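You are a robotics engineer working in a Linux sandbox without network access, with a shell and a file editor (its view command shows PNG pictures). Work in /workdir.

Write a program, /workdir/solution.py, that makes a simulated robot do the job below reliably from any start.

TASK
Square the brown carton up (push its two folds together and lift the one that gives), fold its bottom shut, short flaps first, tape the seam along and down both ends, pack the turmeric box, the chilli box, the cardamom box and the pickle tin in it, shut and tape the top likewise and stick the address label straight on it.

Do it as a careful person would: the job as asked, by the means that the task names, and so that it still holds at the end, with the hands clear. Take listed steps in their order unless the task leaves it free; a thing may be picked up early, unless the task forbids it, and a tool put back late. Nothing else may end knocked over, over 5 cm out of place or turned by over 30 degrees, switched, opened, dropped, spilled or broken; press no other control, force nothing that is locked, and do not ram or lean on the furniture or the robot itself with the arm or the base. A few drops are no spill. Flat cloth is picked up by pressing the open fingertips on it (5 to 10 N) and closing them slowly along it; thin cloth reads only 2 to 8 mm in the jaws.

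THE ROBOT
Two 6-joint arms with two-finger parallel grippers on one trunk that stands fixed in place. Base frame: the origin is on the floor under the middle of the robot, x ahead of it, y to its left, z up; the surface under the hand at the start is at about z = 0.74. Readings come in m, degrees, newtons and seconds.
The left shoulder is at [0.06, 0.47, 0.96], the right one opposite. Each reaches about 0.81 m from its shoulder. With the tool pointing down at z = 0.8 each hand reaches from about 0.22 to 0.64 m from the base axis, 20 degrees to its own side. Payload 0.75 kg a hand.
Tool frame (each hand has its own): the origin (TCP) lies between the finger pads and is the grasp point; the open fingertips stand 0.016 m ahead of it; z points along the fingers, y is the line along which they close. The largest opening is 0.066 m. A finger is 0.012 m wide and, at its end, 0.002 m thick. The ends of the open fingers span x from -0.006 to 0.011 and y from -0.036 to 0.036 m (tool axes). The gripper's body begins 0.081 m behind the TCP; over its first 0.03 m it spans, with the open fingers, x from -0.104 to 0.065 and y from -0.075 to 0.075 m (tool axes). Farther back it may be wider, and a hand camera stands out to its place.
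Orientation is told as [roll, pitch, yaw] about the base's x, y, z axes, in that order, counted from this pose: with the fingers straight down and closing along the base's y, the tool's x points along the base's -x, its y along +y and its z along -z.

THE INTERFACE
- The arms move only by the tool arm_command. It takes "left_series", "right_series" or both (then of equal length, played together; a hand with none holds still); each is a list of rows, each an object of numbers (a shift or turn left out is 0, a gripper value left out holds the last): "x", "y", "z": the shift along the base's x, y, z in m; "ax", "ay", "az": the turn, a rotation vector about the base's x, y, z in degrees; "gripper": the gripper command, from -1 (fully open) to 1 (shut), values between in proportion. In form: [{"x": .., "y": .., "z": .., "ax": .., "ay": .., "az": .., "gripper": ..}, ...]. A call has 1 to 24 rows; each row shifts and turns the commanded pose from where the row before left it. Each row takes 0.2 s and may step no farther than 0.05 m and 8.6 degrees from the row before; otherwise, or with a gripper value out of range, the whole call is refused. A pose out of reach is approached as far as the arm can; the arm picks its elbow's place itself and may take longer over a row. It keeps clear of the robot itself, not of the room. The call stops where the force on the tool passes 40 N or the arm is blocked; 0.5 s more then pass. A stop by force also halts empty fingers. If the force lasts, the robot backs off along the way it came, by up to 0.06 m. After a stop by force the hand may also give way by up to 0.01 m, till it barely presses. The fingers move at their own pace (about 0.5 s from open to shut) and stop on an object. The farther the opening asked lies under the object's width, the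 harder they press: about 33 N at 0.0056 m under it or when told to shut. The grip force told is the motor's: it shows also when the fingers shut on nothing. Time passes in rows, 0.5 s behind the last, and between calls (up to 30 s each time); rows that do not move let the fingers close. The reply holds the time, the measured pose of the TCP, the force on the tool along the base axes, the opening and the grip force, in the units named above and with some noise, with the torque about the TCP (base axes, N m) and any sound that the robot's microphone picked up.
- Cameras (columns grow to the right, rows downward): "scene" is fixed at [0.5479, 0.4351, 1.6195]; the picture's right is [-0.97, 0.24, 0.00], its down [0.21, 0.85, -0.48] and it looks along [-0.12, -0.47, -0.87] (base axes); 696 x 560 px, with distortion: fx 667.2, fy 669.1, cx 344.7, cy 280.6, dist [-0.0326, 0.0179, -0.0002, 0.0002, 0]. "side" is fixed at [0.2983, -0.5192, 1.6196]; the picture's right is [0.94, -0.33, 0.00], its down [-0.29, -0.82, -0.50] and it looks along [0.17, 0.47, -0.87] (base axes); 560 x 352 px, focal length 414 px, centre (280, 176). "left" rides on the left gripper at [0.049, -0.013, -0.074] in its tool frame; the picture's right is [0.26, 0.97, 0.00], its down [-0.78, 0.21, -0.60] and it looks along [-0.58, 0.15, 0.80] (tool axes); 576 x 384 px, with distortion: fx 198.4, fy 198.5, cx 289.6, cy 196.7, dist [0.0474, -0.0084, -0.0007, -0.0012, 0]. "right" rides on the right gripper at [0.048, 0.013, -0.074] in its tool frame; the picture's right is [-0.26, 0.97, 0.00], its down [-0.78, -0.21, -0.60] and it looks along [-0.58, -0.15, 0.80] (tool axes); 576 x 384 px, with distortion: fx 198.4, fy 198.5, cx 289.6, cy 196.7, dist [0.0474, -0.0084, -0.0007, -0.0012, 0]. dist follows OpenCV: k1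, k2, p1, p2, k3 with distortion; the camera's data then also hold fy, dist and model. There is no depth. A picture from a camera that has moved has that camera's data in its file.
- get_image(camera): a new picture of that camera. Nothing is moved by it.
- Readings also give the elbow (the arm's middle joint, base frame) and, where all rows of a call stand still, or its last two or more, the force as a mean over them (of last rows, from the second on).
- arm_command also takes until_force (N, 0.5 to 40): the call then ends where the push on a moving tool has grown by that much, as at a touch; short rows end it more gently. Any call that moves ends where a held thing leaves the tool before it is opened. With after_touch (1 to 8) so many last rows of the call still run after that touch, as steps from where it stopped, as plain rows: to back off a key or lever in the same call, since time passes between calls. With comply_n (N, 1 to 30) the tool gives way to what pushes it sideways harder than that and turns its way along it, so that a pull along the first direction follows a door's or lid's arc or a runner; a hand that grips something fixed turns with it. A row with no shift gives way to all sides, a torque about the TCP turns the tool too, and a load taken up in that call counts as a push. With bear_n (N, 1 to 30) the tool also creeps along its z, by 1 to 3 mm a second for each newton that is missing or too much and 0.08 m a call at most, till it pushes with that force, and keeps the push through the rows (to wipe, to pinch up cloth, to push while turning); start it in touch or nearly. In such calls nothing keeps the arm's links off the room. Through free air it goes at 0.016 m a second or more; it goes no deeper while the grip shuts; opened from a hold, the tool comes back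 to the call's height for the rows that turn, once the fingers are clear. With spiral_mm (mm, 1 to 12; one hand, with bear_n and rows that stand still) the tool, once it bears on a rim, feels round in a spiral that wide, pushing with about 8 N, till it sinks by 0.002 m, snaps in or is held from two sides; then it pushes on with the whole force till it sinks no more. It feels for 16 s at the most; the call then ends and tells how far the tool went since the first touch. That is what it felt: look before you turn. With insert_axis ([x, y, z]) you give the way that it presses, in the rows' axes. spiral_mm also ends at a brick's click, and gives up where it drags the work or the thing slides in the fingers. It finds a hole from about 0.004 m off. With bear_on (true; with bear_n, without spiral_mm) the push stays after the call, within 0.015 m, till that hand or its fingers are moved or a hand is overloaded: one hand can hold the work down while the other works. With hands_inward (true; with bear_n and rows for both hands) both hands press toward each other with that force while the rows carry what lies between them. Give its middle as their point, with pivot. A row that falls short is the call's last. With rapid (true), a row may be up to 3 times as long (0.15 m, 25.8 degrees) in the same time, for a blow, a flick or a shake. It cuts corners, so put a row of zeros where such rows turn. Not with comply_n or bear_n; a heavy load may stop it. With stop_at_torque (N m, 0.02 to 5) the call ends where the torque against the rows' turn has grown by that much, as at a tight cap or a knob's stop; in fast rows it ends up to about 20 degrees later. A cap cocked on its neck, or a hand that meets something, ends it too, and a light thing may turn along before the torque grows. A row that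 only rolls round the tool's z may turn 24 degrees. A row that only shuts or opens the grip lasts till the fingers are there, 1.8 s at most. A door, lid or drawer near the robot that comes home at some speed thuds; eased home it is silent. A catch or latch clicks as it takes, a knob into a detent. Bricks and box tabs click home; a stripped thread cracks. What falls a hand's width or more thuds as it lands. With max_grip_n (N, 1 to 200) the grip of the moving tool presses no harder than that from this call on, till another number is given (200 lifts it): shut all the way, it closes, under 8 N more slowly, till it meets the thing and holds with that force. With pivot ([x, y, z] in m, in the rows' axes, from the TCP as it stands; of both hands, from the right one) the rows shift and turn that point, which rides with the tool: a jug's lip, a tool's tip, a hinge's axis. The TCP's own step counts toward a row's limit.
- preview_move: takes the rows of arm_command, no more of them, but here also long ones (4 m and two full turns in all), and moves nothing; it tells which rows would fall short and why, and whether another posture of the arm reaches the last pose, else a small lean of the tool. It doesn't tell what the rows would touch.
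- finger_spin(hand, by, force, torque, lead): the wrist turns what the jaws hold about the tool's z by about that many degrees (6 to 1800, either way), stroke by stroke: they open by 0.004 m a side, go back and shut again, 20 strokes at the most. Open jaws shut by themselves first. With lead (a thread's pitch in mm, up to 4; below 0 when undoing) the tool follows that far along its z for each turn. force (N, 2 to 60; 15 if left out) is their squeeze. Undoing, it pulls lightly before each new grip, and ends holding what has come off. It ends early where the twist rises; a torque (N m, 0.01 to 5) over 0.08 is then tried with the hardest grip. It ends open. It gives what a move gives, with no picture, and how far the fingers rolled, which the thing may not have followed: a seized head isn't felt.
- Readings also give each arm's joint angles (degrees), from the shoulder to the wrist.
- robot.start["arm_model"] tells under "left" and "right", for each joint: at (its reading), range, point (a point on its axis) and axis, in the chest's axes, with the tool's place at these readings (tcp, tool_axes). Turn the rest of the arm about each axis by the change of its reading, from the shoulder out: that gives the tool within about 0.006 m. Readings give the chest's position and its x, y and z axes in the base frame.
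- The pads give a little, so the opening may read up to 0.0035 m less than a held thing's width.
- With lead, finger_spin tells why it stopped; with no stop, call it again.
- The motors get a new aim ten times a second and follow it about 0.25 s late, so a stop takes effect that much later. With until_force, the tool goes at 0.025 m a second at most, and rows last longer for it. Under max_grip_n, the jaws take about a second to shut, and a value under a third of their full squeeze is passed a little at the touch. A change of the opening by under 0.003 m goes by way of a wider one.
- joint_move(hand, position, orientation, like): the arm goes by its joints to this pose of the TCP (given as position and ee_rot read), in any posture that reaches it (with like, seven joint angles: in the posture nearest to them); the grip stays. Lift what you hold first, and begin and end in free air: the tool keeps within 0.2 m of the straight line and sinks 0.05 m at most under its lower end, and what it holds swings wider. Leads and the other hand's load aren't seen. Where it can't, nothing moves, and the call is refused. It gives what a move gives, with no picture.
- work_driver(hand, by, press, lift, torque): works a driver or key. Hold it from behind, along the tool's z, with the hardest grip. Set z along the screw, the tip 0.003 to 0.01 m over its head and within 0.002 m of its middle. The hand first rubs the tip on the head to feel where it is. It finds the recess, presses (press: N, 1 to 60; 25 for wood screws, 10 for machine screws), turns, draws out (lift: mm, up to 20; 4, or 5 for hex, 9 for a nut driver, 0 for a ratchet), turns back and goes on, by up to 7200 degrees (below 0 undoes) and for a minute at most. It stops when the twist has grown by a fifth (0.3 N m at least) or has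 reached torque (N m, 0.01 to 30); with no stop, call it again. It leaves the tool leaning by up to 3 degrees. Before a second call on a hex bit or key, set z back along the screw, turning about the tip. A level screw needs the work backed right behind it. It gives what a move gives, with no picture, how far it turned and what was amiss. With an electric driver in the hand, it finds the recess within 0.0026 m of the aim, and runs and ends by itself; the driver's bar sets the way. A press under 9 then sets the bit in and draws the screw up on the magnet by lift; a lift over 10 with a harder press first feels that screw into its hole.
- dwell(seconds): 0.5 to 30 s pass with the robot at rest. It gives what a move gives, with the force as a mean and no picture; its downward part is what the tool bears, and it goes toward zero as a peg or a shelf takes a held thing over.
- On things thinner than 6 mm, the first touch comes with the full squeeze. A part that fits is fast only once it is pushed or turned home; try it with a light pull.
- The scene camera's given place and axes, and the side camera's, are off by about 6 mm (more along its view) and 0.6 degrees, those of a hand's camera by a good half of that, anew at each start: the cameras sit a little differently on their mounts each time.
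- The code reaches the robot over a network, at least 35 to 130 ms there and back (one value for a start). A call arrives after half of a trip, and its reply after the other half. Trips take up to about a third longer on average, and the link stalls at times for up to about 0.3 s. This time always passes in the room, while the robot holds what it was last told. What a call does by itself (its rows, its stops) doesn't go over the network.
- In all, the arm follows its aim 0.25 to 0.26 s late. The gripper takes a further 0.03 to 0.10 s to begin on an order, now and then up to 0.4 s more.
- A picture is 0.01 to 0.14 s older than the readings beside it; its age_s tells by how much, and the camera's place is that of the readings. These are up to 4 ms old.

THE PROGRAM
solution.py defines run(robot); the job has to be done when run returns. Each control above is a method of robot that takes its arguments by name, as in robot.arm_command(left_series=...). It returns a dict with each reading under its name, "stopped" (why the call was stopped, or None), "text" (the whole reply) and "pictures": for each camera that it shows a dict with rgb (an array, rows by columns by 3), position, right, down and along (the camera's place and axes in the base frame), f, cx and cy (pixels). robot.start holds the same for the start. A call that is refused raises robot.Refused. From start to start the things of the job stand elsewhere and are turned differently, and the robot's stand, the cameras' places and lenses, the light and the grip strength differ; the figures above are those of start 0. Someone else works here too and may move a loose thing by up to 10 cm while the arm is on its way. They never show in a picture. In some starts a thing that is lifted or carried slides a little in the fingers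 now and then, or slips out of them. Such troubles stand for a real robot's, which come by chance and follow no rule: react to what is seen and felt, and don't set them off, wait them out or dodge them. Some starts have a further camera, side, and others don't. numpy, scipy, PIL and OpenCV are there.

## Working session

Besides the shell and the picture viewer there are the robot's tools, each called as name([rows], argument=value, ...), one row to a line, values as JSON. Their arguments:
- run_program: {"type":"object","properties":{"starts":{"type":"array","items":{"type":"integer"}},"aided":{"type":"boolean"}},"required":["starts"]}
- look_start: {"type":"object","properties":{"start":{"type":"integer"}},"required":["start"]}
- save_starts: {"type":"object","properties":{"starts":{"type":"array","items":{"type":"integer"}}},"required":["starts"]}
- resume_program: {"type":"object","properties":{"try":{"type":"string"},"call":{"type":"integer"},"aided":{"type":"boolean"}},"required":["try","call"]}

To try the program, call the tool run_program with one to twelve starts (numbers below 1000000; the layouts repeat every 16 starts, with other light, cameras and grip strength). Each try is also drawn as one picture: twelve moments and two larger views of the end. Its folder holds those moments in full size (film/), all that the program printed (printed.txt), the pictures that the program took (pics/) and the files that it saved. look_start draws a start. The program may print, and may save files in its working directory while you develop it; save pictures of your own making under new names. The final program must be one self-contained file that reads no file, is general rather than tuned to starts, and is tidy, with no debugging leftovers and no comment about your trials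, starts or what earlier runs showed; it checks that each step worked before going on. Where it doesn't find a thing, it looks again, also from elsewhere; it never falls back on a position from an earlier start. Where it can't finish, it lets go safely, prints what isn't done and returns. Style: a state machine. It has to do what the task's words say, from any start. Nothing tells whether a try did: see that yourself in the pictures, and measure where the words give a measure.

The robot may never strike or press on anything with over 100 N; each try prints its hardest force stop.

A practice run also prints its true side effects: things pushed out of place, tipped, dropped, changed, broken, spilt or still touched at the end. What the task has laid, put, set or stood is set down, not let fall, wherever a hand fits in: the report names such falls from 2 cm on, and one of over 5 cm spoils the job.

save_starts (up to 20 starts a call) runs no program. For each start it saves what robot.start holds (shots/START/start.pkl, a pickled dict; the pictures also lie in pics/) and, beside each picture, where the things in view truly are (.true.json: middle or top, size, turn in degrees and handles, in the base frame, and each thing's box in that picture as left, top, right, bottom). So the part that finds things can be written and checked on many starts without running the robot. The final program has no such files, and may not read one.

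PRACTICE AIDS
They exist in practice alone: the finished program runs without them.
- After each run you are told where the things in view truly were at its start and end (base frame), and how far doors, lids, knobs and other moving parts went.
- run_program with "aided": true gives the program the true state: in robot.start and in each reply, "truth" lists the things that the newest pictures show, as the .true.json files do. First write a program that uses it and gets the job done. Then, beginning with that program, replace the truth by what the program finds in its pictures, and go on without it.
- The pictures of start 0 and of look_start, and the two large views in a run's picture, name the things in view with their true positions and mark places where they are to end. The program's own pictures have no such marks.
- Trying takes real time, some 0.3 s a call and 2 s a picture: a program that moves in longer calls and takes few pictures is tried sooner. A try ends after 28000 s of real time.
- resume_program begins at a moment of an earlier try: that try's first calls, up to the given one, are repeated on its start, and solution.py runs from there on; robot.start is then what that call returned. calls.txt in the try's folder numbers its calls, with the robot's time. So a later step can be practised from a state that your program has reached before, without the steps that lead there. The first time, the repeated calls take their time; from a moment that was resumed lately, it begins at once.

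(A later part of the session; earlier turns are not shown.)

```bash
cd /workdir && cat src/*.py > solution.py && python3 -m py_compile solution.py && rm -rf bak/src_077 && cp -r src bak/src_077 && cp solution.py bak/solution_077.py && grep -n "open(\|truth\|pickle\.\|log(" solution.py | grep -v "np.log" ; tail -3 solution.py
```

```text
        except mishaps as trouble:
            print("The hands are not clear: %s." % trouble)
    print("Not done: %s." % "; ".join(job.STEPS[job.done:]) if job.done < len(job.STEPS) else "The job is done.")
```

run_program(starts=[101,102,103,104,105,106,107,108,109,110,111,112], aided=false)

```text
start 101: the program ran to its end; ended at 1089 s after 777 calls; force stops 0; side effects: none; picture: runs/077_start101/film.png
truly, at the start (base frame, m): brown carton middle [0.531, -0.216, 0.742], turned -98.0 degrees; turmeric box middle [0.413, -0.015, 0.757], turned 93.0 degrees; brown carton inside top [0.487, -0.21, 0.828], turned -98.0 degrees; chilli box middle [0.358, 0.141, 0.757], turned -142.0 degrees; cardamom box middle [0.497, 0.106, 0.755], turned 18.0 degrees; pickle tin middle [0.574, 0.2, 0.761], turned 134.0 degrees; address label middle [0.616, 0.065, 0.815], turned -90.0 degrees; brown carton left bottom flap middle [0.447, -0.169, 0.749], turned to 0.0 degrees (shut 90.0, open 0.0); brown carton front bottom flap middle [0.438, -0.203, 0.742], turned to 0.0 degrees (shut 90.0, open 0.0); brown carton left wall middle [0.536, -0.181, 0.749], turned to 2.0 degrees (shut 90.0, open 0.0); brown carton back bottom flap middle [0.415, -0.371, 0.752], turned to 0.0 degrees (shut 90.0, open 0.0)
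truly, at the end (base frame, m): brown carton middle [0.514, -0.101, 0.792], turned -65.0 degrees; address label middle [0.396, -0.151, 0.845], turned -155.0 degrees; brown carton right top flap middle [0.469, -0.213, 0.836], turned to 94.6 degrees (shut 90.0, open 0.0); brown carton back top flap middle [0.399, -0.163, 0.843], turned to 90.1 degrees (shut 90.0, open 0.0)
truly, parts that move: brown carton left bottom flap turns from 90 (shut) to 0 (open) degrees: 0 at the start, 0 to 94.5 on the way, 89.7 at the end; brown carton front bottom flap turns from 90 (shut) to 0 (open) degrees: 0 at the start, 0 to 90.3 on the way, 90 at the end; brown carton left wall turns from 90 (shut) to 0 (open) degrees: 2 at the start, 2 to 135 on the way, 87.7 at the end; brown carton back bottom flap turns from 90 (shut) to 0 (open) degrees: 0 at the start, 0 to 90.3 on the way, 90 at the end; brown carton back wall turns from 90 (shut) to 0 (open) degrees: 178 at the start, 45 to 178 on the way, 92.3 at the end; brown carton back top flap turns from 90 (shut) to 0 (open) degrees: 0 at the start, -2 to 90.3 on the way, 90.1 at the end; brown carton left top flap turns from 90 (shut) to 0 (open) degrees: 0 at the start, 0 to 94 on the way, 89.9 at the end; brown carton front top flap turns from 90 (shut) to 0 (open) degrees: 0 at the start, -0.3 to 90.3 on the way, 90.2 at the end
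Trouble in pack: the chilli box is not in the jaws.
Trouble in pack: the right arm was stopped on its way.
The job is done.

start 102: the program ran to its end; ended at 951 s after 671 calls; force stops 0; side effects: none; picture: runs/077_start102/film.png
truly, at the start (base frame, m): brown carton middle [0.46, -0.081, 0.742], turned -83.0 degrees; turmeric box middle [0.381, 0.138, 0.757], turned 131.0 degrees; brown carton inside top [0.415, -0.086, 0.828], turned -83.0 degrees; chilli box middle [0.406, 0.3, 0.757], turned 102.0 degrees; cardamom box middle [0.531, 0.131, 0.755], turned 35.0 degrees; pickle tin middle [0.507, 0.305, 0.761], turned -106.0 degrees; address label middle [0.602, 0.286, 0.815], turned -79.0 degrees; brown carton left bottom flap middle [0.366, -0.057, 0.749], turned to 0.0 degrees (shut 90.0, open 0.0); brown carton front bottom flap middle [0.367, -0.093, 0.742], turned to 0.0 degrees (shut 90.0, open 0.0); brown carton left wall middle [0.455, -0.046, 0.749], turned to 2.0 degrees (shut 90.0, open 0.0); label feeder middle [0.628, 0.291, 0.777], turned -79.0 degrees; brown carton back bottom flap middle [0.389, -0.261, 0.752], turned to 0.0 degrees (shut 90.0, open 0.0); brown carton right bottom flap middle [0.397, -0.296, 0.745], turned to -0.0 degrees (shut 90.0, open 0.0); brown carton back wall middle [0.482, -0.249, 0.752], turned to 178.0 degrees (shut 90.0, open 0.0); brown carton left top flap middle [0.544, -0.034, 0.749], turned to 0.0 degrees (shut 90.0, open 0.0); brown carton front top flap middle [0.553, -0.068, 0.742], turned to 0.0 degrees (shut 90.0, open 0.0)
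truly, at the end (base frame, m): brown carton middle [0.517, -0.104, 0.792], turned -64.0 degrees; address label middle [0.402, -0.165, 0.845], turned -154.0 degrees; brown carton right top flap middle [0.472, -0.216, 0.837], turned to 93.1 degrees (shut 90.0, open 0.0); brown carton back top flap middle [0.402, -0.166, 0.843], turned to 90.1 degrees (shut 90.0, open 0.0)
truly, parts that move: brown carton left bottom flap turns from 90 (shut) to 0 (open) degrees: 0 at the start, 0 to 94.7 on the way, 89.7 at the end; brown carton front bottom flap turns from 90 (shut) to 0 (open) degrees: 0 at the start, -0.2 to 90.3 on the way, 90 at the end; brown carton left wall turns from 90 (shut) to 0 (open) degrees: 2 at the start, 2 to 135 on the way, 87.7 at the end; brown carton back bottom flap turns from 90 (shut) to 0 (open) degrees: 0 at the start, 0 to 90.3 on the way, 90 at the end; brown carton right bottom flap turns from 90 (shut) to 0 (open) degrees: -0 at the start, -0 to 172 on the way, 89.7 at the end; brown carton back wall turns from 90 (shut) to 0 (open) degrees: 178 at the start, 45 to 178 on the way, 92.3 at the end; brown carton left top flap turns from 90 (shut) to 0 (open) degrees: 0 at the start, 0 to 94.1 on the way, 89.9 at the end; brown carton front top flap turns from 90 (shut) to 0 (open) degrees: 0 at the start, 0 to 90.3 on the way, 90.2 at the end
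The job is done.

start 103: the program ran to its end; ended at 328 s after 299 calls; force stops 0; side effects: none; picture: runs/077_start103/film.png
truly, at the start (base frame, m): brown carton middle [0.501, -0.207, 0.742], turned -101.0 degrees; turmeric box middle [0.394, 0.243, 0.757], turned 103.0 degrees; brown carton inside top [0.457, -0.198, 0.828], turned -101.0 degrees; chilli box middle [0.371, 0.132, 0.757], turned 26.0 degrees; cardamom box middle [0.398, 0.027, 0.755], turned -151.0 degrees; pickle tin middle [0.555, -0.014, 0.761], turned -155.0 degrees; address label middle [0.576, 0.165, 0.815], turned -108.0 degrees; brown carton left bottom flap middle [0.42, -0.155, 0.749], turned to 0.0 degrees (shut 90.0, open 0.0); brown carton front bottom flap middle [0.409, -0.188, 0.742], turned to 0.0 degrees (shut 90.0, open 0.0); brown carton left wall middle [0.508, -0.172, 0.749], turned to 2.0 degrees (shut 90.0, open 0.0); brown carton back bottom flap middle [0.376, -0.355, 0.752], turned to 0.0 degrees (shut 90.0, open 0.0); brown carton back wall middle [0.468, -0.373, 0.752], turned to 178.0 degrees (shut 90.0, open 0.0); brown carton right bottom flap middle [0.372, -0.39, 0.745], turned to -0.0 degrees (shut 90.0, open 0.0); brown carton left top flap middle [0.596, -0.19, 0.749], turned to 0.0 degrees (shut 90.0, open 0.0); brown carton front top flap middle [0.593, -0.225, 0.742], turned to 0.0 degrees (shut 90.0, open 0.0); brown carton right wall middle [0.461, -0.408, 0.745], turned to 2.0 degrees (shut 90.0, open 0.0)
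truly, at the end (base frame, m): brown carton middle [0.334, -0.226, 0.876], turned -62.0 degrees; turmeric box middle [0.394, 0.243, 0.757], turned 103.0 degrees; brown carton inside top [0.411, -0.185, 0.921], turned -62.0 degrees; chilli box middle [0.371, 0.132, 0.757], turned 26.0 degrees; cardamom box middle [0.49, 0.288, 0.755], turned -152.0 degrees; pickle tin middle [0.548, 0.043, 0.761], turned -125.0 degrees; address label middle [0.576, 0.165, 0.815], turned -108.0 degrees; brown carton front bottom flap middle [0.335, -0.226, 0.97], turned to 0.3 degrees (shut 90.0, open 0.0); brown carton right bottom flap middle [0.469, -0.296, 0.966], turned to -0.0 degrees (shut 90.0, open 0.0); brown carton right wall middle [0.47, -0.296, 0.876], turned to 87.9 degrees (shut 90.0, open 0.0); brown carton back bottom flap middle [0.491, -0.15, 0.97], turned to 0.0 degrees (shut 90.0, open 0.0); brown carton left bottom flap middle [0.355, -0.08, 0.966], turned to 0.0 degrees (shut 90.0, open 0.0); brown carton right top flap middle [0.469, -0.296, 0.787], turned to -0.0 degrees (shut 90.0, open 0.0)
truly, parts that move: brown carton left bottom flap turns from 90 (shut) to 0 (open) degrees: 0 at the start, 0 to 0 on the way, 0 at the end; brown carton front bottom flap turns from 90 (shut) to 0 (open) degrees: 0 at the start, 0 to 0.3 on the way, 0.3 at the end; brown carton left wall turns from 90 (shut) to 0 (open) degrees: 2 at the start, 2 to 135 on the way, 87.9 at the end; brown carton back bottom flap turns from 90 (shut) to 0 (open) degrees: 0 at the start, 0 to 0 on the way, 0 at the end; brown carton back wall turns from 90 (shut) to 0 (open) degrees: 178 at the start, 45 to 178 on the way, 92.1 at the end; brown carton right bottom flap turns from 90 (shut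) to 0 (open) degrees: -0 at the start, -0 to -0 on the way, -0 at the end; brown carton left top flap turns from 90 (shut) to 0 (open) degrees: 0 at the start, 0 to 0 on the way, 0 at the end; brown carton front top flap turns from 90 (shut) to 0 (open) degrees: 0 at the start, 0 to 1.2 on the way, 1.1 at the end
Not done: shut and tape the bottom; pack the goods; shut and tape the top; stick the label on straight.

start 104: the program ran to its end; ended at 1211 s after 884 calls; force stops 0; side effects: pa gun on the floor; picture: runs/077_start104/film.png
truly, at the start (base frame, m): brown carton middle [0.482, -0.207, 0.742], turned -96.0 degrees; turmeric box middle [0.327, 0.05, 0.757], turned -159.0 degrees; brown carton inside top [0.438, -0.202, 0.828], turned -96.0 degrees; chilli box middle [0.321, 0.176, 0.757], turned 78.0 degrees; cardamom box middle [0.462, -0.011, 0.755], turned 115.0 degrees; pickle tin middle [0.481, 0.164, 0.761], turned 77.0 degrees; address label middle [0.572, 0.027, 0.815], turned -100.0 degrees; brown carton back wall middle [0.463, -0.376, 0.752], turned to 178.0 degrees (shut 90.0, open 0.0); brown carton back top flap middle [0.556, -0.387, 0.752], turned to -0.1 degrees (shut 90.0, open 0.0); brown carton back bottom flap middle [0.37, -0.366, 0.752], turned to 0.0 degrees (shut 90.0, open 0.0); brown carton front top flap middle [0.575, -0.218, 0.742], turned to 0.0 degrees (shut 90.0, open 0.0); brown carton left wall middle [0.486, -0.172, 0.749], turned to 2.0 degrees (shut 90.0, open 0.0); carton leaflet middle [0.743, -0.314, 0.873], turned -108.0 degrees; brown carton front bottom flap middle [0.389, -0.197, 0.742], turned to 0.0 degrees (shut 90.0, open 0.0); brown carton left top flap middle [0.575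, -0.182, 0.749], turned to 0.0 degrees (shut 90.0, open 0.0); brown carton left bottom flap middle [0.397, -0.162, 0.749], turned to 0.0 degrees (shut 90.0, open 0.0)
truly, at the end (base frame, m): brown carton middle [0.511, -0.098, 0.792], turned -63.0 degrees; cardamom box middle [0.399, -0.17, 0.761], turned 121.0 degrees; address label middle [0.572, 0.027, 0.815], turned -100.0 degrees; brown carton back top flap middle [0.389, -0.165, 0.869], turned to 53.4 degrees (shut 90.0, open 0.0); brown carton right top flap middle [0.469, -0.21, 0.839], turned to 90.2 degrees (shut 90.0, open 0.0)
truly, parts that move: brown carton back wall turns from 90 (shut) to 0 (open) degrees: 178 at the start, 45 to 178 on the way, 91.8 at the end; brown carton back top flap turns from 90 (shut) to 0 (open) degrees: -0.1 at the start, -0.1 to 90.3 on the way, 53.4 at the end; brown carton back bottom flap turns from 90 (shut) to 0 (open) degrees: 0 at the start, 0 to 90.3 on the way, 90 at the end; brown carton front top flap turns from 90 (shut) to 0 (open) degrees: 0 at the start, 0 to 90.3 on the way, 52.7 at the end; brown carton left wall turns from 90 (shut) to 0 (open) degrees: 2 at the start, 2 to 135 on the way, 88.2 at the end; brown carton front bottom flap turns from 90 (shut) to 0 (open) degrees: 0 at the start, 0 to 90.3 on the way, 90 at the end; brown carton left top flap turns from 90 (shut) to 0 (open) degrees: 0 at the start, 0 to 94.6 on the way, 88.8 at the end; brown carton left bottom flap turns from 90 (shut) to 0 (open) degrees: 0 at the start, 0 to 94.8 on the way, 89.7 at the end
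Trouble in tape: a move was stopped.
Trouble in tape: the tape gun was not found.
Trouble in tape: the tape gun was not found.
Trouble in tape: the tape gun was not found.
Trouble in tape: the tape gun was not found.
Trouble in tape: the tape gun was not found.
Trouble in tape: the tape gun was not found.
Trouble in tape: the tape gun was not found.
Trouble in tape: the tape gun was not found.
Not done: shut and tape the top; stick the label on straight.

start 105: the program ran to its end; ended at 987 s after 677 calls; force stops 0; side effects: none; picture: runs/077_start105/film.png
truly, at the start (base frame, m): brown carton middle [0.477, -0.238, 0.742], turned -88.0 degrees; turmeric box middle [0.329, 0.003, 0.757], turned -82.0 degrees; brown carton inside top [0.433, -0.24, 0.828], turned -88.0 degrees; chilli box middle [0.366, 0.199, 0.757], turned -50.0 degrees; cardamom box middle [0.461, -0.011, 0.755], turned -56.0 degrees; pickle tin middle [0.49, 0.088, 0.761], turned -39.0 degrees; address label middle [0.581, -0.005, 0.815], turned -93.0 degrees; brown carton left bottom flap middle [0.386, -0.206, 0.749], turned to 0.0 degrees (shut 90.0, open 0.0); brown carton front bottom flap middle [0.384, -0.242, 0.742], turned to 0.0 degrees (shut 90.0, open 0.0); brown carton left wall middle [0.476, -0.203, 0.749], turned to 2.0 degrees (shut 90.0, open 0.0); brown carton back bottom flap middle [0.39, -0.411, 0.752], turned to 0.0 degrees (shut 90.0, open 0.0); brown carton back wall middle [0.483, -0.408, 0.752], turned to 178.0 degrees (shut 90.0, open 0.0); brown carton right bottom flap middle [0.395, -0.446, 0.745], turned to -0.0 degrees (shut 90.0, open 0.0); brown carton left top flap middle [0.566, -0.2, 0.749], turned to 0.0 degrees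 (shut 90.0, open 0.0); brown carton front top flap middle [0.571, -0.235, 0.742], turned to 0.0 degrees (shut 90.0, open 0.0); brown carton right wall middle [0.485, -0.443, 0.745], turned to 2.0 degrees (shut 90.0, open 0.0)
truly, at the end (base frame, m): brown carton middle [0.508, -0.11, 0.792], turned -65.0 degrees; address label middle [0.388, -0.152, 0.845], turned -155.0 degrees; brown carton right top flap middle [0.464, -0.221, 0.838], turned to 91.5 degrees (shut 90.0, open 0.0); brown carton back top flap middle [0.393, -0.17, 0.843], turned to 90.2 degrees (shut 90.0, open 0.0)
truly, parts that move: brown carton left bottom flap turns from 90 (shut) to 0 (open) degrees: 0 at the start, 0 to 94.6 on the way, 89.7 at the end; brown carton front bottom flap turns from 90 (shut) to 0 (open) degrees: 0 at the start, -0.6 to 90.3 on the way, 90 at the end; brown carton left wall turns from 90 (shut) to 0 (open) degrees: 2 at the start, 2 to 135 on the way, 88.2 at the end; brown carton back bottom flap turns from 90 (shut) to 0 (open) degrees: 0 at the start, 0 to 90.3 on the way, 90 at the end; brown carton back wall turns from 90 (shut) to 0 (open) degrees: 178 at the start, 45 to 178 on the way, 91.8 at the end; brown carton right bottom flap turns from 90 (shut) to 0 (open) degrees: -0 at the start, -0 to 172 on the way, 89.7 at the end; brown carton left top flap turns from 90 (shut) to 0 (open) degrees: 0 at the start, 0 to 94.3 on the way, 90 at the end; brown carton front top flap turns from 90 (shut) to 0 (open) degrees: 0 at the start, -0.1 to 90.3 on the way, 90.2 at the end
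The job is done.

start 106: the program ran to its end; ended at 929 s after 657 calls; force stops 0; side effects: none; picture: runs/077_start106/film.png
truly, at the start (base frame, m): brown carton middle [0.39, -0.167, 0.742], turned -80.0 degrees; turmeric box middle [0.323, 0.042, 0.757], turned 47.0 degrees; brown carton inside top [0.346, -0.174, 0.828], turned -80.0 degrees; chilli box middle [0.364, 0.286, 0.757], turned 94.0 degrees; cardamom box middle [0.481, 0.057, 0.755], turned -59.0 degrees; pickle tin middle [0.34, 0.173, 0.761], turned -124.0 degrees; address label middle [0.621, 0.108, 0.815], turned -113.0 degrees; brown carton left bottom flap middle [0.295, -0.148, 0.749], turned to 0.0 degrees (shut 90.0, open 0.0); brown carton front bottom flap middle [0.298, -0.183, 0.742], turned to 0.0 degrees (shut 90.0, open 0.0); brown carton left wall middle [0.384, -0.132, 0.749], turned to 2.0 degrees (shut 90.0, open 0.0); brown carton back bottom flap middle [0.327, -0.35, 0.752], turned to 0.0 degrees (shut 90.0, open 0.0); brown carton left top flap middle [0.473, -0.116, 0.749], turned to 0.0 degrees (shut 90.0, open 0.0); brown carton back wall middle [0.42, -0.334, 0.752], turned to 178.0 degrees (shut 90.0, open 0.0); label feeder middle [0.645, 0.098, 0.777], turned -113.0 degrees; brown carton front top flap middle [0.483, -0.15, 0.742], turned to 0.0 degrees (shut 90.0, open 0.0); brown carton back top flap middle [0.512, -0.318, 0.752], turned to 0.0 degrees (shut 90.0, open 0.0)
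truly, at the end (base frame, m): brown carton middle [0.515, -0.101, 0.792], turned -65.0 degrees; address label middle [0.402, -0.158, 0.845], turned -155.0 degrees; brown carton right top flap middle [0.471, -0.212, 0.839], turned to 90.6 degrees (shut 90.0, open 0.0); brown carton back top flap middle [0.399, -0.161, 0.843], turned to 90.2 degrees (shut 90.0, open 0.0)
truly, parts that move: brown carton left bottom flap turns from 90 (shut) to 0 (open) degrees: 0 at the start, 0 to 94.9 on the way, 89.7 at the end; brown carton front bottom flap turns from 90 (shut) to 0 (open) degrees: 0 at the start, -0.3 to 90.3 on the way, 90 at the end; brown carton left wall turns from 90 (shut) to 0 (open) degrees: 2 at the start, 2 to 135 on the way, 88.5 at the end; brown carton back bottom flap turns from 90 (shut) to 0 (open) degrees: 0 at the start, -0.7 to 90.3 on the way, 90 at the end; brown carton left top flap turns from 90 (shut) to 0 (open) degrees: 0 at the start, 0 to 94.8 on the way, 89.9 at the end; brown carton back wall turns from 90 (shut) to 0 (open) degrees: 178 at the start, 45 to 178 on the way, 91.5 at the end; brown carton front top flap turns from 90 (shut) to 0 (open) degrees: 0 at the start, -0.1 to 90.3 on the way, 90.2 at the end; brown carton back top flap turns from 90 (shut) to 0 (open) degrees: 0 at the start, -1 to 90.3 on the way, 90.2 at the end
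The job is done.

start 107: the program ran to its end; ended at 946 s after 661 calls; force stops 0; side effects: none; picture: runs/077_start107/film.png
truly, at the start (base frame, m): brown carton middle [0.446, -0.085, 0.742], turned -90.0 degrees; turmeric box middle [0.285, 0.101, 0.757], turned -86.0 degrees; brown carton inside top [0.401, -0.085, 0.828], turned -90.0 degrees; chilli box middle [0.465, 0.156, 0.757], turned -125.0 degrees; cardamom box middle [0.471, 0.298, 0.755], turned 8.0 degrees; pickle tin middle [0.367, 0.317, 0.761], turned -64.0 degrees; address label middle [0.566, 0.165, 0.815], turned -90.0 degrees; brown carton left bottom flap middle [0.356, -0.05, 0.749], turned to 0.0 degrees (shut 90.0, open 0.0); brown carton front bottom flap middle [0.352, -0.085, 0.742], turned to 0.0 degrees (shut 90.0, open 0.0); brown carton left wall middle [0.446, -0.05, 0.749], turned to 2.0 degrees (shut 90.0, open 0.0); brown carton back bottom flap middle [0.352, -0.255, 0.752], turned to 0.0 degrees (shut 90.0, open 0.0); label feeder middle [0.592, 0.165, 0.777], turned -90.0 degrees; brown carton left top flap middle [0.536, -0.05, 0.749], turned to 0.0 degrees (shut 90.0, open 0.0); brown carton right bottom flap middle [0.356, -0.29, 0.745], turned to -0.0 degrees (shut 90.0, open 0.0); brown carton back wall middle [0.446, -0.255, 0.752], turned to 178.0 degrees (shut 90.0, open 0.0); brown carton front top flap middle [0.54, -0.085, 0.742], turned to 0.0 degrees (shut 90.0, open 0.0)
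truly, at the end (base frame, m): brown carton middle [0.519, -0.105, 0.792], turned -64.0 degrees; address label middle [0.406, -0.165, 0.845], turned -155.0 degrees; brown carton right top flap middle [0.475, -0.217, 0.839], turned to 90.6 degrees (shut 90.0, open 0.0); red tape gun middle [0.451, -0.503, 0.769], turned 8.0 degrees; brown carton back top flap middle [0.404, -0.167, 0.843], turned to 90.2 degrees (shut 90.0, open 0.0)
truly, parts that move: brown carton left bottom flap turns from 90 (shut) to 0 (open) degrees: 0 at the start, 0 to 94.4 on the way, 89.7 at the end; brown carton front bottom flap turns from 90 (shut) to 0 (open) degrees: 0 at the start, -0.2 to 90.3 on the way, 90 at the end; brown carton left wall turns from 90 (shut) to 0 (open) degrees: 2 at the start, 2 to 135 on the way, 88 at the end; brown carton back bottom flap turns from 90 (shut) to 0 (open) degrees: 0 at the start, 0 to 90.3 on the way, 90 at the end; brown carton left top flap turns from 90 (shut) to 0 (open) degrees: 0 at the start, 0 to 94.5 on the way, 90 at the end; brown carton right bottom flap turns from 90 (shut) to 0 (open) degrees: -0 at the start, -0 to 172 on the way, 89.7 at the end; brown carton back wall turns from 90 (shut) to 0 (open) degrees: 178 at the start, 45 to 178 on the way, 92 at the end; brown carton front top flap turns from 90 (shut) to 0 (open) degrees: 0 at the start, 0 to 90.3 on the way, 90.2 at the end
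The job is done.

start 108: the program ran to its end; ended at 991 s after 699 calls; force stops 0; side effects: none; picture: runs/077_start108/film.png
truly, at the start (base frame, m): brown carton middle [0.446, -0.235, 0.742], turned -90.0 degrees; turmeric box middle [0.336, -0.058, 0.757], turned -23.0 degrees; brown carton inside top [0.401, -0.235, 0.828], turned -90.0 degrees; chilli box middle [0.376, 0.054, 0.757], turned -87.0 degrees; cardamom box middle [0.472, -0.069, 0.755], turned 82.0 degrees; pickle tin middle [0.397, 0.166, 0.761], turned 62.0 degrees; address label middle [0.566, 0.015, 0.815], turned -90.0 degrees; brown carton back wall middle [0.446, -0.405, 0.752], turned to 178.0 degrees (shut 90.0, open 0.0); brown carton back bottom flap middle [0.352, -0.405, 0.752], turned to 0.0 degrees (shut 90.0, open 0.0); brown carton right wall middle [0.446, -0.44, 0.745], turned to 2.0 degrees (shut 90.0, open 0.0); brown carton right bottom flap middle [0.356, -0.44, 0.745], turned to -0.0 degrees (shut 90.0, open 0.0); brown carton back top flap middle [0.54, -0.405, 0.752], turned to 0.0 degrees (shut 90.0, open 0.0); brown carton right top flap middle [0.536, -0.44, 0.745], turned to -0.0 degrees (shut 90.0, open 0.0); brown carton front bottom flap middle [0.352, -0.235, 0.742], turned to 0.0 degrees (shut 90.0, open 0.0); brown carton left wall middle [0.446, -0.2, 0.749], turned to 2.0 degrees (shut 90.0, open 0.0); brown carton left bottom flap middle [0.356, -0.2, 0.749], turned to 0.0 degrees (shut 90.0, open 0.0)
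truly, at the end (base frame, m): brown carton middle [0.514, -0.099, 0.792], turned -64.0 degrees; address label middle [0.392, -0.142, 0.845], turned -152.0 degrees; brown carton right top flap middle [0.472, -0.211, 0.838], turned to 91.7 degrees (shut 90.0, open 0.0); brown carton back top flap middle [0.399, -0.161, 0.843], turned to 90.1 degrees (shut 90.0, open 0.0)
truly, parts that move: brown carton back wall turns from 90 (shut) to 0 (open) degrees: 178 at the start, 45 to 178 on the way, 91.5 at the end; brown carton back bottom flap turns from 90 (shut) to 0 (open) degrees: 0 at the start, -0.5 to 90.3 on the way, 90.1 at the end; brown carton right wall turns from 90 (shut) to 0 (open) degrees: 2 at the start, 2 to 135 on the way, 88.5 at the end; brown carton right bottom flap turns from 90 (shut) to 0 (open) degrees: -0 at the start, -0 to 172 on the way, 89.7 at the end; brown carton back top flap turns from 90 (shut) to 0 (open) degrees: 0 at the start, -0.3 to 90.3 on the way, 90.1 at the end; brown carton right top flap turns from 90 (shut) to 0 (open) degrees: -0 at the start, -0 to 172 on the way, 91.7 at the end; brown carton front bottom flap turns from 90 (shut) to 0 (open) degrees: 0 at the start, -0.3 to 90.3 on the way, 90 at the end; brown carton left wall turns from 90 (shut) to 0 (open) degrees: 2 at the start, 2 to 135 on the way, 88.5 at the end
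The job is done.

start 109: the program ran to its end; ended at 938 s after 667 calls; force stops 0; side effects: none; picture: runs/077_start109/film.png
truly, at the start (base frame, m): brown carton middle [0.462, -0.131, 0.742], turned -91.0 degrees; turmeric box middle [0.346, 0.12, 0.757], turned 4.0 degrees; brown carton inside top [0.418, -0.13, 0.828], turned -91.0 degrees; chilli box middle [0.375, 0.249, 0.757], turned 23.0 degrees; cardamom box middle [0.474, 0.049, 0.755], turned -159.0 degrees; pickle tin middle [0.547, 0.3, 0.761], turned 117.0 degrees; address label middle [0.582, 0.139, 0.815], turned -82.0 degrees; brown carton left bottom flap middle [0.373, -0.095, 0.749], turned to 0.0 degrees (shut 90.0, open 0.0); brown carton front bottom flap middle [0.368, -0.13, 0.742], turned to 0.0 degrees (shut 90.0, open 0.0); brown carton left wall middle [0.463, -0.096, 0.749], turned to 2.0 degrees (shut 90.0, open 0.0); brown carton back bottom flap middle [0.366, -0.3, 0.752], turned to 0.0 degrees (shut 90.0, open 0.0); label feeder middle [0.607, 0.143, 0.777], turned -82.0 degrees; brown carton left top flap middle [0.553, -0.097, 0.749], turned to 0.0 degrees (shut 90.0, open 0.0); brown carton right bottom flap middle [0.369, -0.335, 0.745], turned to -0.0 degrees (shut 90.0, open 0.0); brown carton back wall middle [0.46, -0.301, 0.752], turned to 178.0 degrees (shut 90.0, open 0.0); brown carton front top flap middle [0.556, -0.132, 0.742], turned to 0.0 degrees (shut 90.0, open 0.0)
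truly, at the end (base frame, m): brown carton middle [0.512, -0.1, 0.792], turned -62.0 degrees; address label middle [0.403, -0.164, 0.845], turned -152.0 degrees; brown carton right top flap middle [0.472, -0.212, 0.839], turned to 90.7 degrees (shut 90.0, open 0.0); brown carton back top flap middle [0.398, -0.164, 0.843], turned to 90.2 degrees (shut 90.0, open 0.0)
truly, parts that move: brown carton left bottom flap turns from 90 (shut) to 0 (open) degrees: 0 at the start, 0 to 94.5 on the way, 89.7 at the end; brown carton front bottom flap turns from 90 (shut) to 0 (open) degrees: 0 at the start, 0 to 90.3 on the way, 90 at the end; brown carton left wall turns from 90 (shut) to 0 (open) degrees: 2 at the start, 2 to 135 on the way, 88.9 at the end; brown carton back bottom flap turns from 90 (shut) to 0 (open) degrees: 0 at the start, 0 to 90.3 on the way, 90 at the end; brown carton left top flap turns from 90 (shut) to 0 (open) degrees: 0 at the start, -0.1 to 94.9 on the way, 89.9 at the end; brown carton right bottom flap turns from 90 (shut) to 0 (open) degrees: -0 at the start, -0 to 172 on the way, 89.7 at the end; brown carton back wall turns from 90 (shut) to 0 (open) degrees: 178 at the start, 45 to 178 on the way, 91.1 at the end; brown carton front top flap turns from 90 (shut) to 0 (open) degrees: 0 at the start, -0.9 to 90.3 on the way, 90.2 at the end
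The job is done.

start 110: the program ran to its end; ended at 1054 s after 748 calls; force stops 0; side effects: none; picture: runs/077_start110/film.png
truly, at the start (base frame, m): brown carton middle [0.449, -0.202, 0.742], turned -75.0 degrees; turmeric box middle [0.373, 0.025, 0.757], turned 98.0 degrees; brown carton inside top [0.406, -0.213, 0.828], turned -75.0 degrees; chilli box middle [0.344, 0.161, 0.757], turned -138.0 degrees; cardamom box middle [0.48, 0.088, 0.755], turned -82.0 degrees; pickle tin middle [0.521, 0.216, 0.761], turned -166.0 degrees; address label middle [0.621, 0.057, 0.815], turned -119.0 degrees; brown carton left bottom flap middle [0.353, -0.191, 0.749], turned to 0.0 degrees (shut 90.0, open 0.0); brown carton front bottom flap middle [0.359, -0.226, 0.742], turned to 0.0 degrees (shut 90.0, open 0.0); brown carton left wall middle [0.44, -0.168, 0.749], turned to 2.0 degrees (shut 90.0, open 0.0); brown carton left top flap middle [0.527, -0.144, 0.749], turned to 0.0 degrees (shut 90.0, open 0.0); brown carton front top flap middle [0.54, -0.177, 0.742], turned to 0.0 degrees (shut 90.0, open 0.0); label feeder middle [0.643, 0.044, 0.777], turned -119.0 degrees; brown carton back bottom flap middle [0.403, -0.39, 0.752], turned to 0.0 degrees (shut 90.0, open 0.0); brown carton back wall middle [0.494, -0.366, 0.752], turned to 178.0 degrees (shut 90.0, open 0.0); brown carton right bottom flap middle [0.416, -0.423, 0.745], turned to -0.0 degrees (shut 90.0, open 0.0)
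truly, at the end (base frame, m): brown carton middle [0.508, -0.104, 0.792], turned -64.0 degrees; address label middle [0.39, -0.162, 0.845], turned -154.0 degrees; brown carton right top flap middle [0.465, -0.215, 0.836], turned to 94.6 degrees (shut 90.0, open 0.0); brown carton back top flap middle [0.393, -0.165, 0.843], turned to 90.1 degrees (shut 90.0, open 0.0)
truly, parts that move: brown carton left bottom flap turns from 90 (shut) to 0 (open) degrees: 0 at the start, 0 to 94.9 on the way, 89.7 at the end; brown carton front bottom flap turns from 90 (shut) to 0 (open) degrees: 0 at the start, -0.1 to 90.3 on the way, 90 at the end; brown carton left wall turns from 90 (shut) to 0 (open) degrees: 2 at the start, 2 to 135 on the way, 88.3 at the end; brown carton left top flap turns from 90 (shut) to 0 (open) degrees: 0 at the start, 0 to 94.7 on the way, 89.9 at the end; brown carton front top flap turns from 90 (shut) to 0 (open) degrees: 0 at the start, -0.6 to 90.3 on the way, 90.2 at the end; brown carton back bottom flap turns from 90 (shut) to 0 (open) degrees: 0 at the start, -0.5 to 90.3 on the way, 90.1 at the end; brown carton back wall turns from 90 (shut) to 0 (open) degrees: 178 at the start, 45 to 178 on the way, 91.7 at the end; brown carton right bottom flap turns from 90 (shut) to 0 (open) degrees: -0 at the start, -0 to 172 on the way, 89.7 at the end
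Trouble in pack: the right arm was stopped on its way.
The job is done.

start 111: the program ran to its end; ended at 947 s after 660 calls; force stops 0; side effects: none; picture: runs/077_start111/film.png
truly, at the start (base frame, m): brown carton middle [0.403, -0.124, 0.742], turned -78.0 degrees; turmeric box middle [0.382, 0.075, 0.757], turned 25.0 degrees; brown carton inside top [0.359, -0.133, 0.828], turned -78.0 degrees; chilli box middle [0.39, 0.241, 0.757], turned -168.0 degrees; cardamom box middle [0.561, 0.114, 0.755], turned 73.0 degrees; pickle tin middle [0.496, 0.277, 0.761], turned -88.0 degrees; address label middle [0.593, 0.255, 0.815], turned -94.0 degrees; brown carton left bottom flap middle [0.308, -0.108, 0.749], turned to 0.0 degrees (shut 90.0, open 0.0); brown carton front bottom flap middle [0.311, -0.143, 0.742], turned to 0.0 degrees (shut 90.0, open 0.0); brown carton left wall middle [0.396, -0.09, 0.749], turned to 2.0 degrees (shut 90.0, open 0.0); brown carton left top flap middle [0.484, -0.072, 0.749], turned to 0.0 degrees (shut 90.0, open 0.0); brown carton back bottom flap middle [0.345, -0.31, 0.752], turned to 0.0 degrees (shut 90.0, open 0.0); brown carton front top flap middle [0.495, -0.105, 0.742], turned to 0.0 degrees (shut 90.0, open 0.0); brown carton back wall middle [0.437, -0.291, 0.752], turned to 178.0 degrees (shut 90.0, open 0.0); brown carton back top flap middle [0.529, -0.272, 0.752], turned to 0.0 degrees (shut 90.0, open 0.0)
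truly, at the end (base frame, m): brown carton middle [0.516, -0.101, 0.792], turned -64.0 degrees; address label middle [0.402, -0.16, 0.845], turned -155.0 degrees; brown carton right top flap middle [0.472, -0.213, 0.838], turned to 91.2 degrees (shut 90.0, open 0.0); brown carton back top flap middle [0.401, -0.163, 0.843], turned to 90.2 degrees (shut 90.0, open 0.0)
truly, parts that move: brown carton left bottom flap turns from 90 (shut) to 0 (open) degrees: 0 at the start, 0 to 94.3 on the way, 89.7 at the end; brown carton front bottom flap turns from 90 (shut) to 0 (open) degrees: 0 at the start, 0 to 90.3 on the way, 90 at the end; brown carton left wall turns from 90 (shut) to 0 (open) degrees: 2 at the start, 2 to 135 on the way, 88 at the end; brown carton left top flap turns from 90 (shut) to 0 (open) degrees: 0 at the start, 0 to 94.5 on the way, 89.9 at the end; brown carton back bottom flap turns from 90 (shut) to 0 (open) degrees: 0 at the start, 0 to 90.3 on the way, 90 at the end; brown carton front top flap turns from 90 (shut) to 0 (open) degrees: 0 at the start, -1.1 to 90.3 on the way, 90.2 at the end; brown carton back wall turns from 90 (shut) to 0 (open) degrees: 178 at the start, 45 to 178 on the way, 92 at the end; brown carton back top flap turns from 90 (shut) to 0 (open) degrees: 0 at the start, 0 to 90.3 on the way, 90.2 at the end
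Trouble in pack: the pickle tin is not in sight.
The job is done.

start 112: the program ran to its end; ended at 959 s after 668 calls; force stops 0; side effects: none; picture: runs/077_start112/film.png
truly, at the start (base frame, m): brown carton middle [0.446, -0.085, 0.742], turned -90.0 degrees; turmeric box middle [0.313, 0.108, 0.757], turned -90.0 degrees; brown carton inside top [0.401, -0.085, 0.828], turned -90.0 degrees; chilli box middle [0.371, 0.229, 0.757], turned -142.0 degrees; cardamom box middle [0.453, 0.101, 0.755], turned 70.0 degrees; pickle tin middle [0.473, 0.26, 0.761], turned 174.0 degrees; address label middle [0.566, 0.165, 0.815], turned -90.0 degrees; brown carton left bottom flap middle [0.356, -0.05, 0.749], turned to 0.0 degrees (shut 90.0, open 0.0); brown carton front bottom flap middle [0.352, -0.085, 0.742], turned to 0.0 degrees (shut 90.0, open 0.0); label feeder middle [0.592, 0.165, 0.777], turned -90.0 degrees; brown carton left wall middle [0.446, -0.05, 0.749], turned to 2.0 degrees (shut 90.0, open 0.0); brown carton back bottom flap middle [0.352, -0.255, 0.752], turned to 0.0 degrees (shut 90.0, open 0.0); brown carton right bottom flap middle [0.356, -0.29, 0.745], turned to -0.0 degrees (shut 90.0, open 0.0); brown carton back wall middle [0.446, -0.255, 0.752], turned to 178.0 degrees (shut 90.0, open 0.0); brown carton left top flap middle [0.536, -0.05, 0.749], turned to 0.0 degrees (shut 90.0, open 0.0); brown carton front top flap middle [0.54, -0.085, 0.742], turned to 0.0 degrees (shut 90.0, open 0.0)
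truly, at the end (base frame, m): brown carton middle [0.504, -0.102, 0.792], turned -64.0 degrees; address label middle [0.389, -0.16, 0.845], turned -154.0 degrees; brown carton right top flap middle [0.461, -0.214, 0.838], turned to 91.3 degrees (shut 90.0, open 0.0); red tape gun middle [0.45, -0.508, 0.769], turned 9.0 degrees; brown carton back top flap middle [0.389, -0.164, 0.843], turned to 90.1 degrees (shut 90.0, open 0.0)
truly, parts that move: brown carton left bottom flap turns from 90 (shut) to 0 (open) degrees: 0 at the start, 0 to 94.3 on the way, 89.7 at the end; brown carton front bottom flap turns from 90 (shut) to 0 (open) degrees: 0 at the start, -0.6 to 90.3 on the way, 90.1 at the end; brown carton left wall turns from 90 (shut) to 0 (open) degrees: 2 at the start, 2 to 135 on the way, 88.6 at the end; brown carton back bottom flap turns from 90 (shut) to 0 (open) degrees: 0 at the start, -0.4 to 90.3 on the way, 90.1 at the end; brown carton right bottom flap turns from 90 (shut) to 0 (open) degrees: -0 at the start, -0 to 172 on the way, 89.7 at the end; brown carton back wall turns from 90 (shut) to 0 (open) degrees: 178 at the start, 45 to 178 on the way, 91.4 at the end; brown carton left top flap turns from 90 (shut) to 0 (open) degrees: 0 at the start, 0 to 94.3 on the way, 89.9 at the end; brown carton front top flap turns from 90 (shut) to 0 (open) degrees: 0 at the start, -0.6 to 90.3 on the way, 90.2 at the end
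The job is done.
```

```bash
cd /workdir && ls runs/077_start104 runs/077_start104/pics | head -20; grep -n -i "stopped\|thud\|left the" runs/077_start104/calls.txt | cut -c1-300 | head; head -5 runs/077_start104/calls.txt | cut -c1-400; grep -i "stopped" runs/077_start1{01,10,11}/calls.txt | cut -c1-300
```

```text
runs/077_start104:
calls.txt
film
film.png
pics
printed.txt
solution.py

runs/077_start104/pics:
000_left.json
000_left.png
000_right.json
000_right.png
000_scene.json
000_scene.png
000_side.json
000_side.png
002_left.json
002_left.png
003_right.json
1 4.0 s arm_command
2 4.1 s get_image
3 4.1 s get_image
4 4.2 s get_image
5 4.3 s get_image
```

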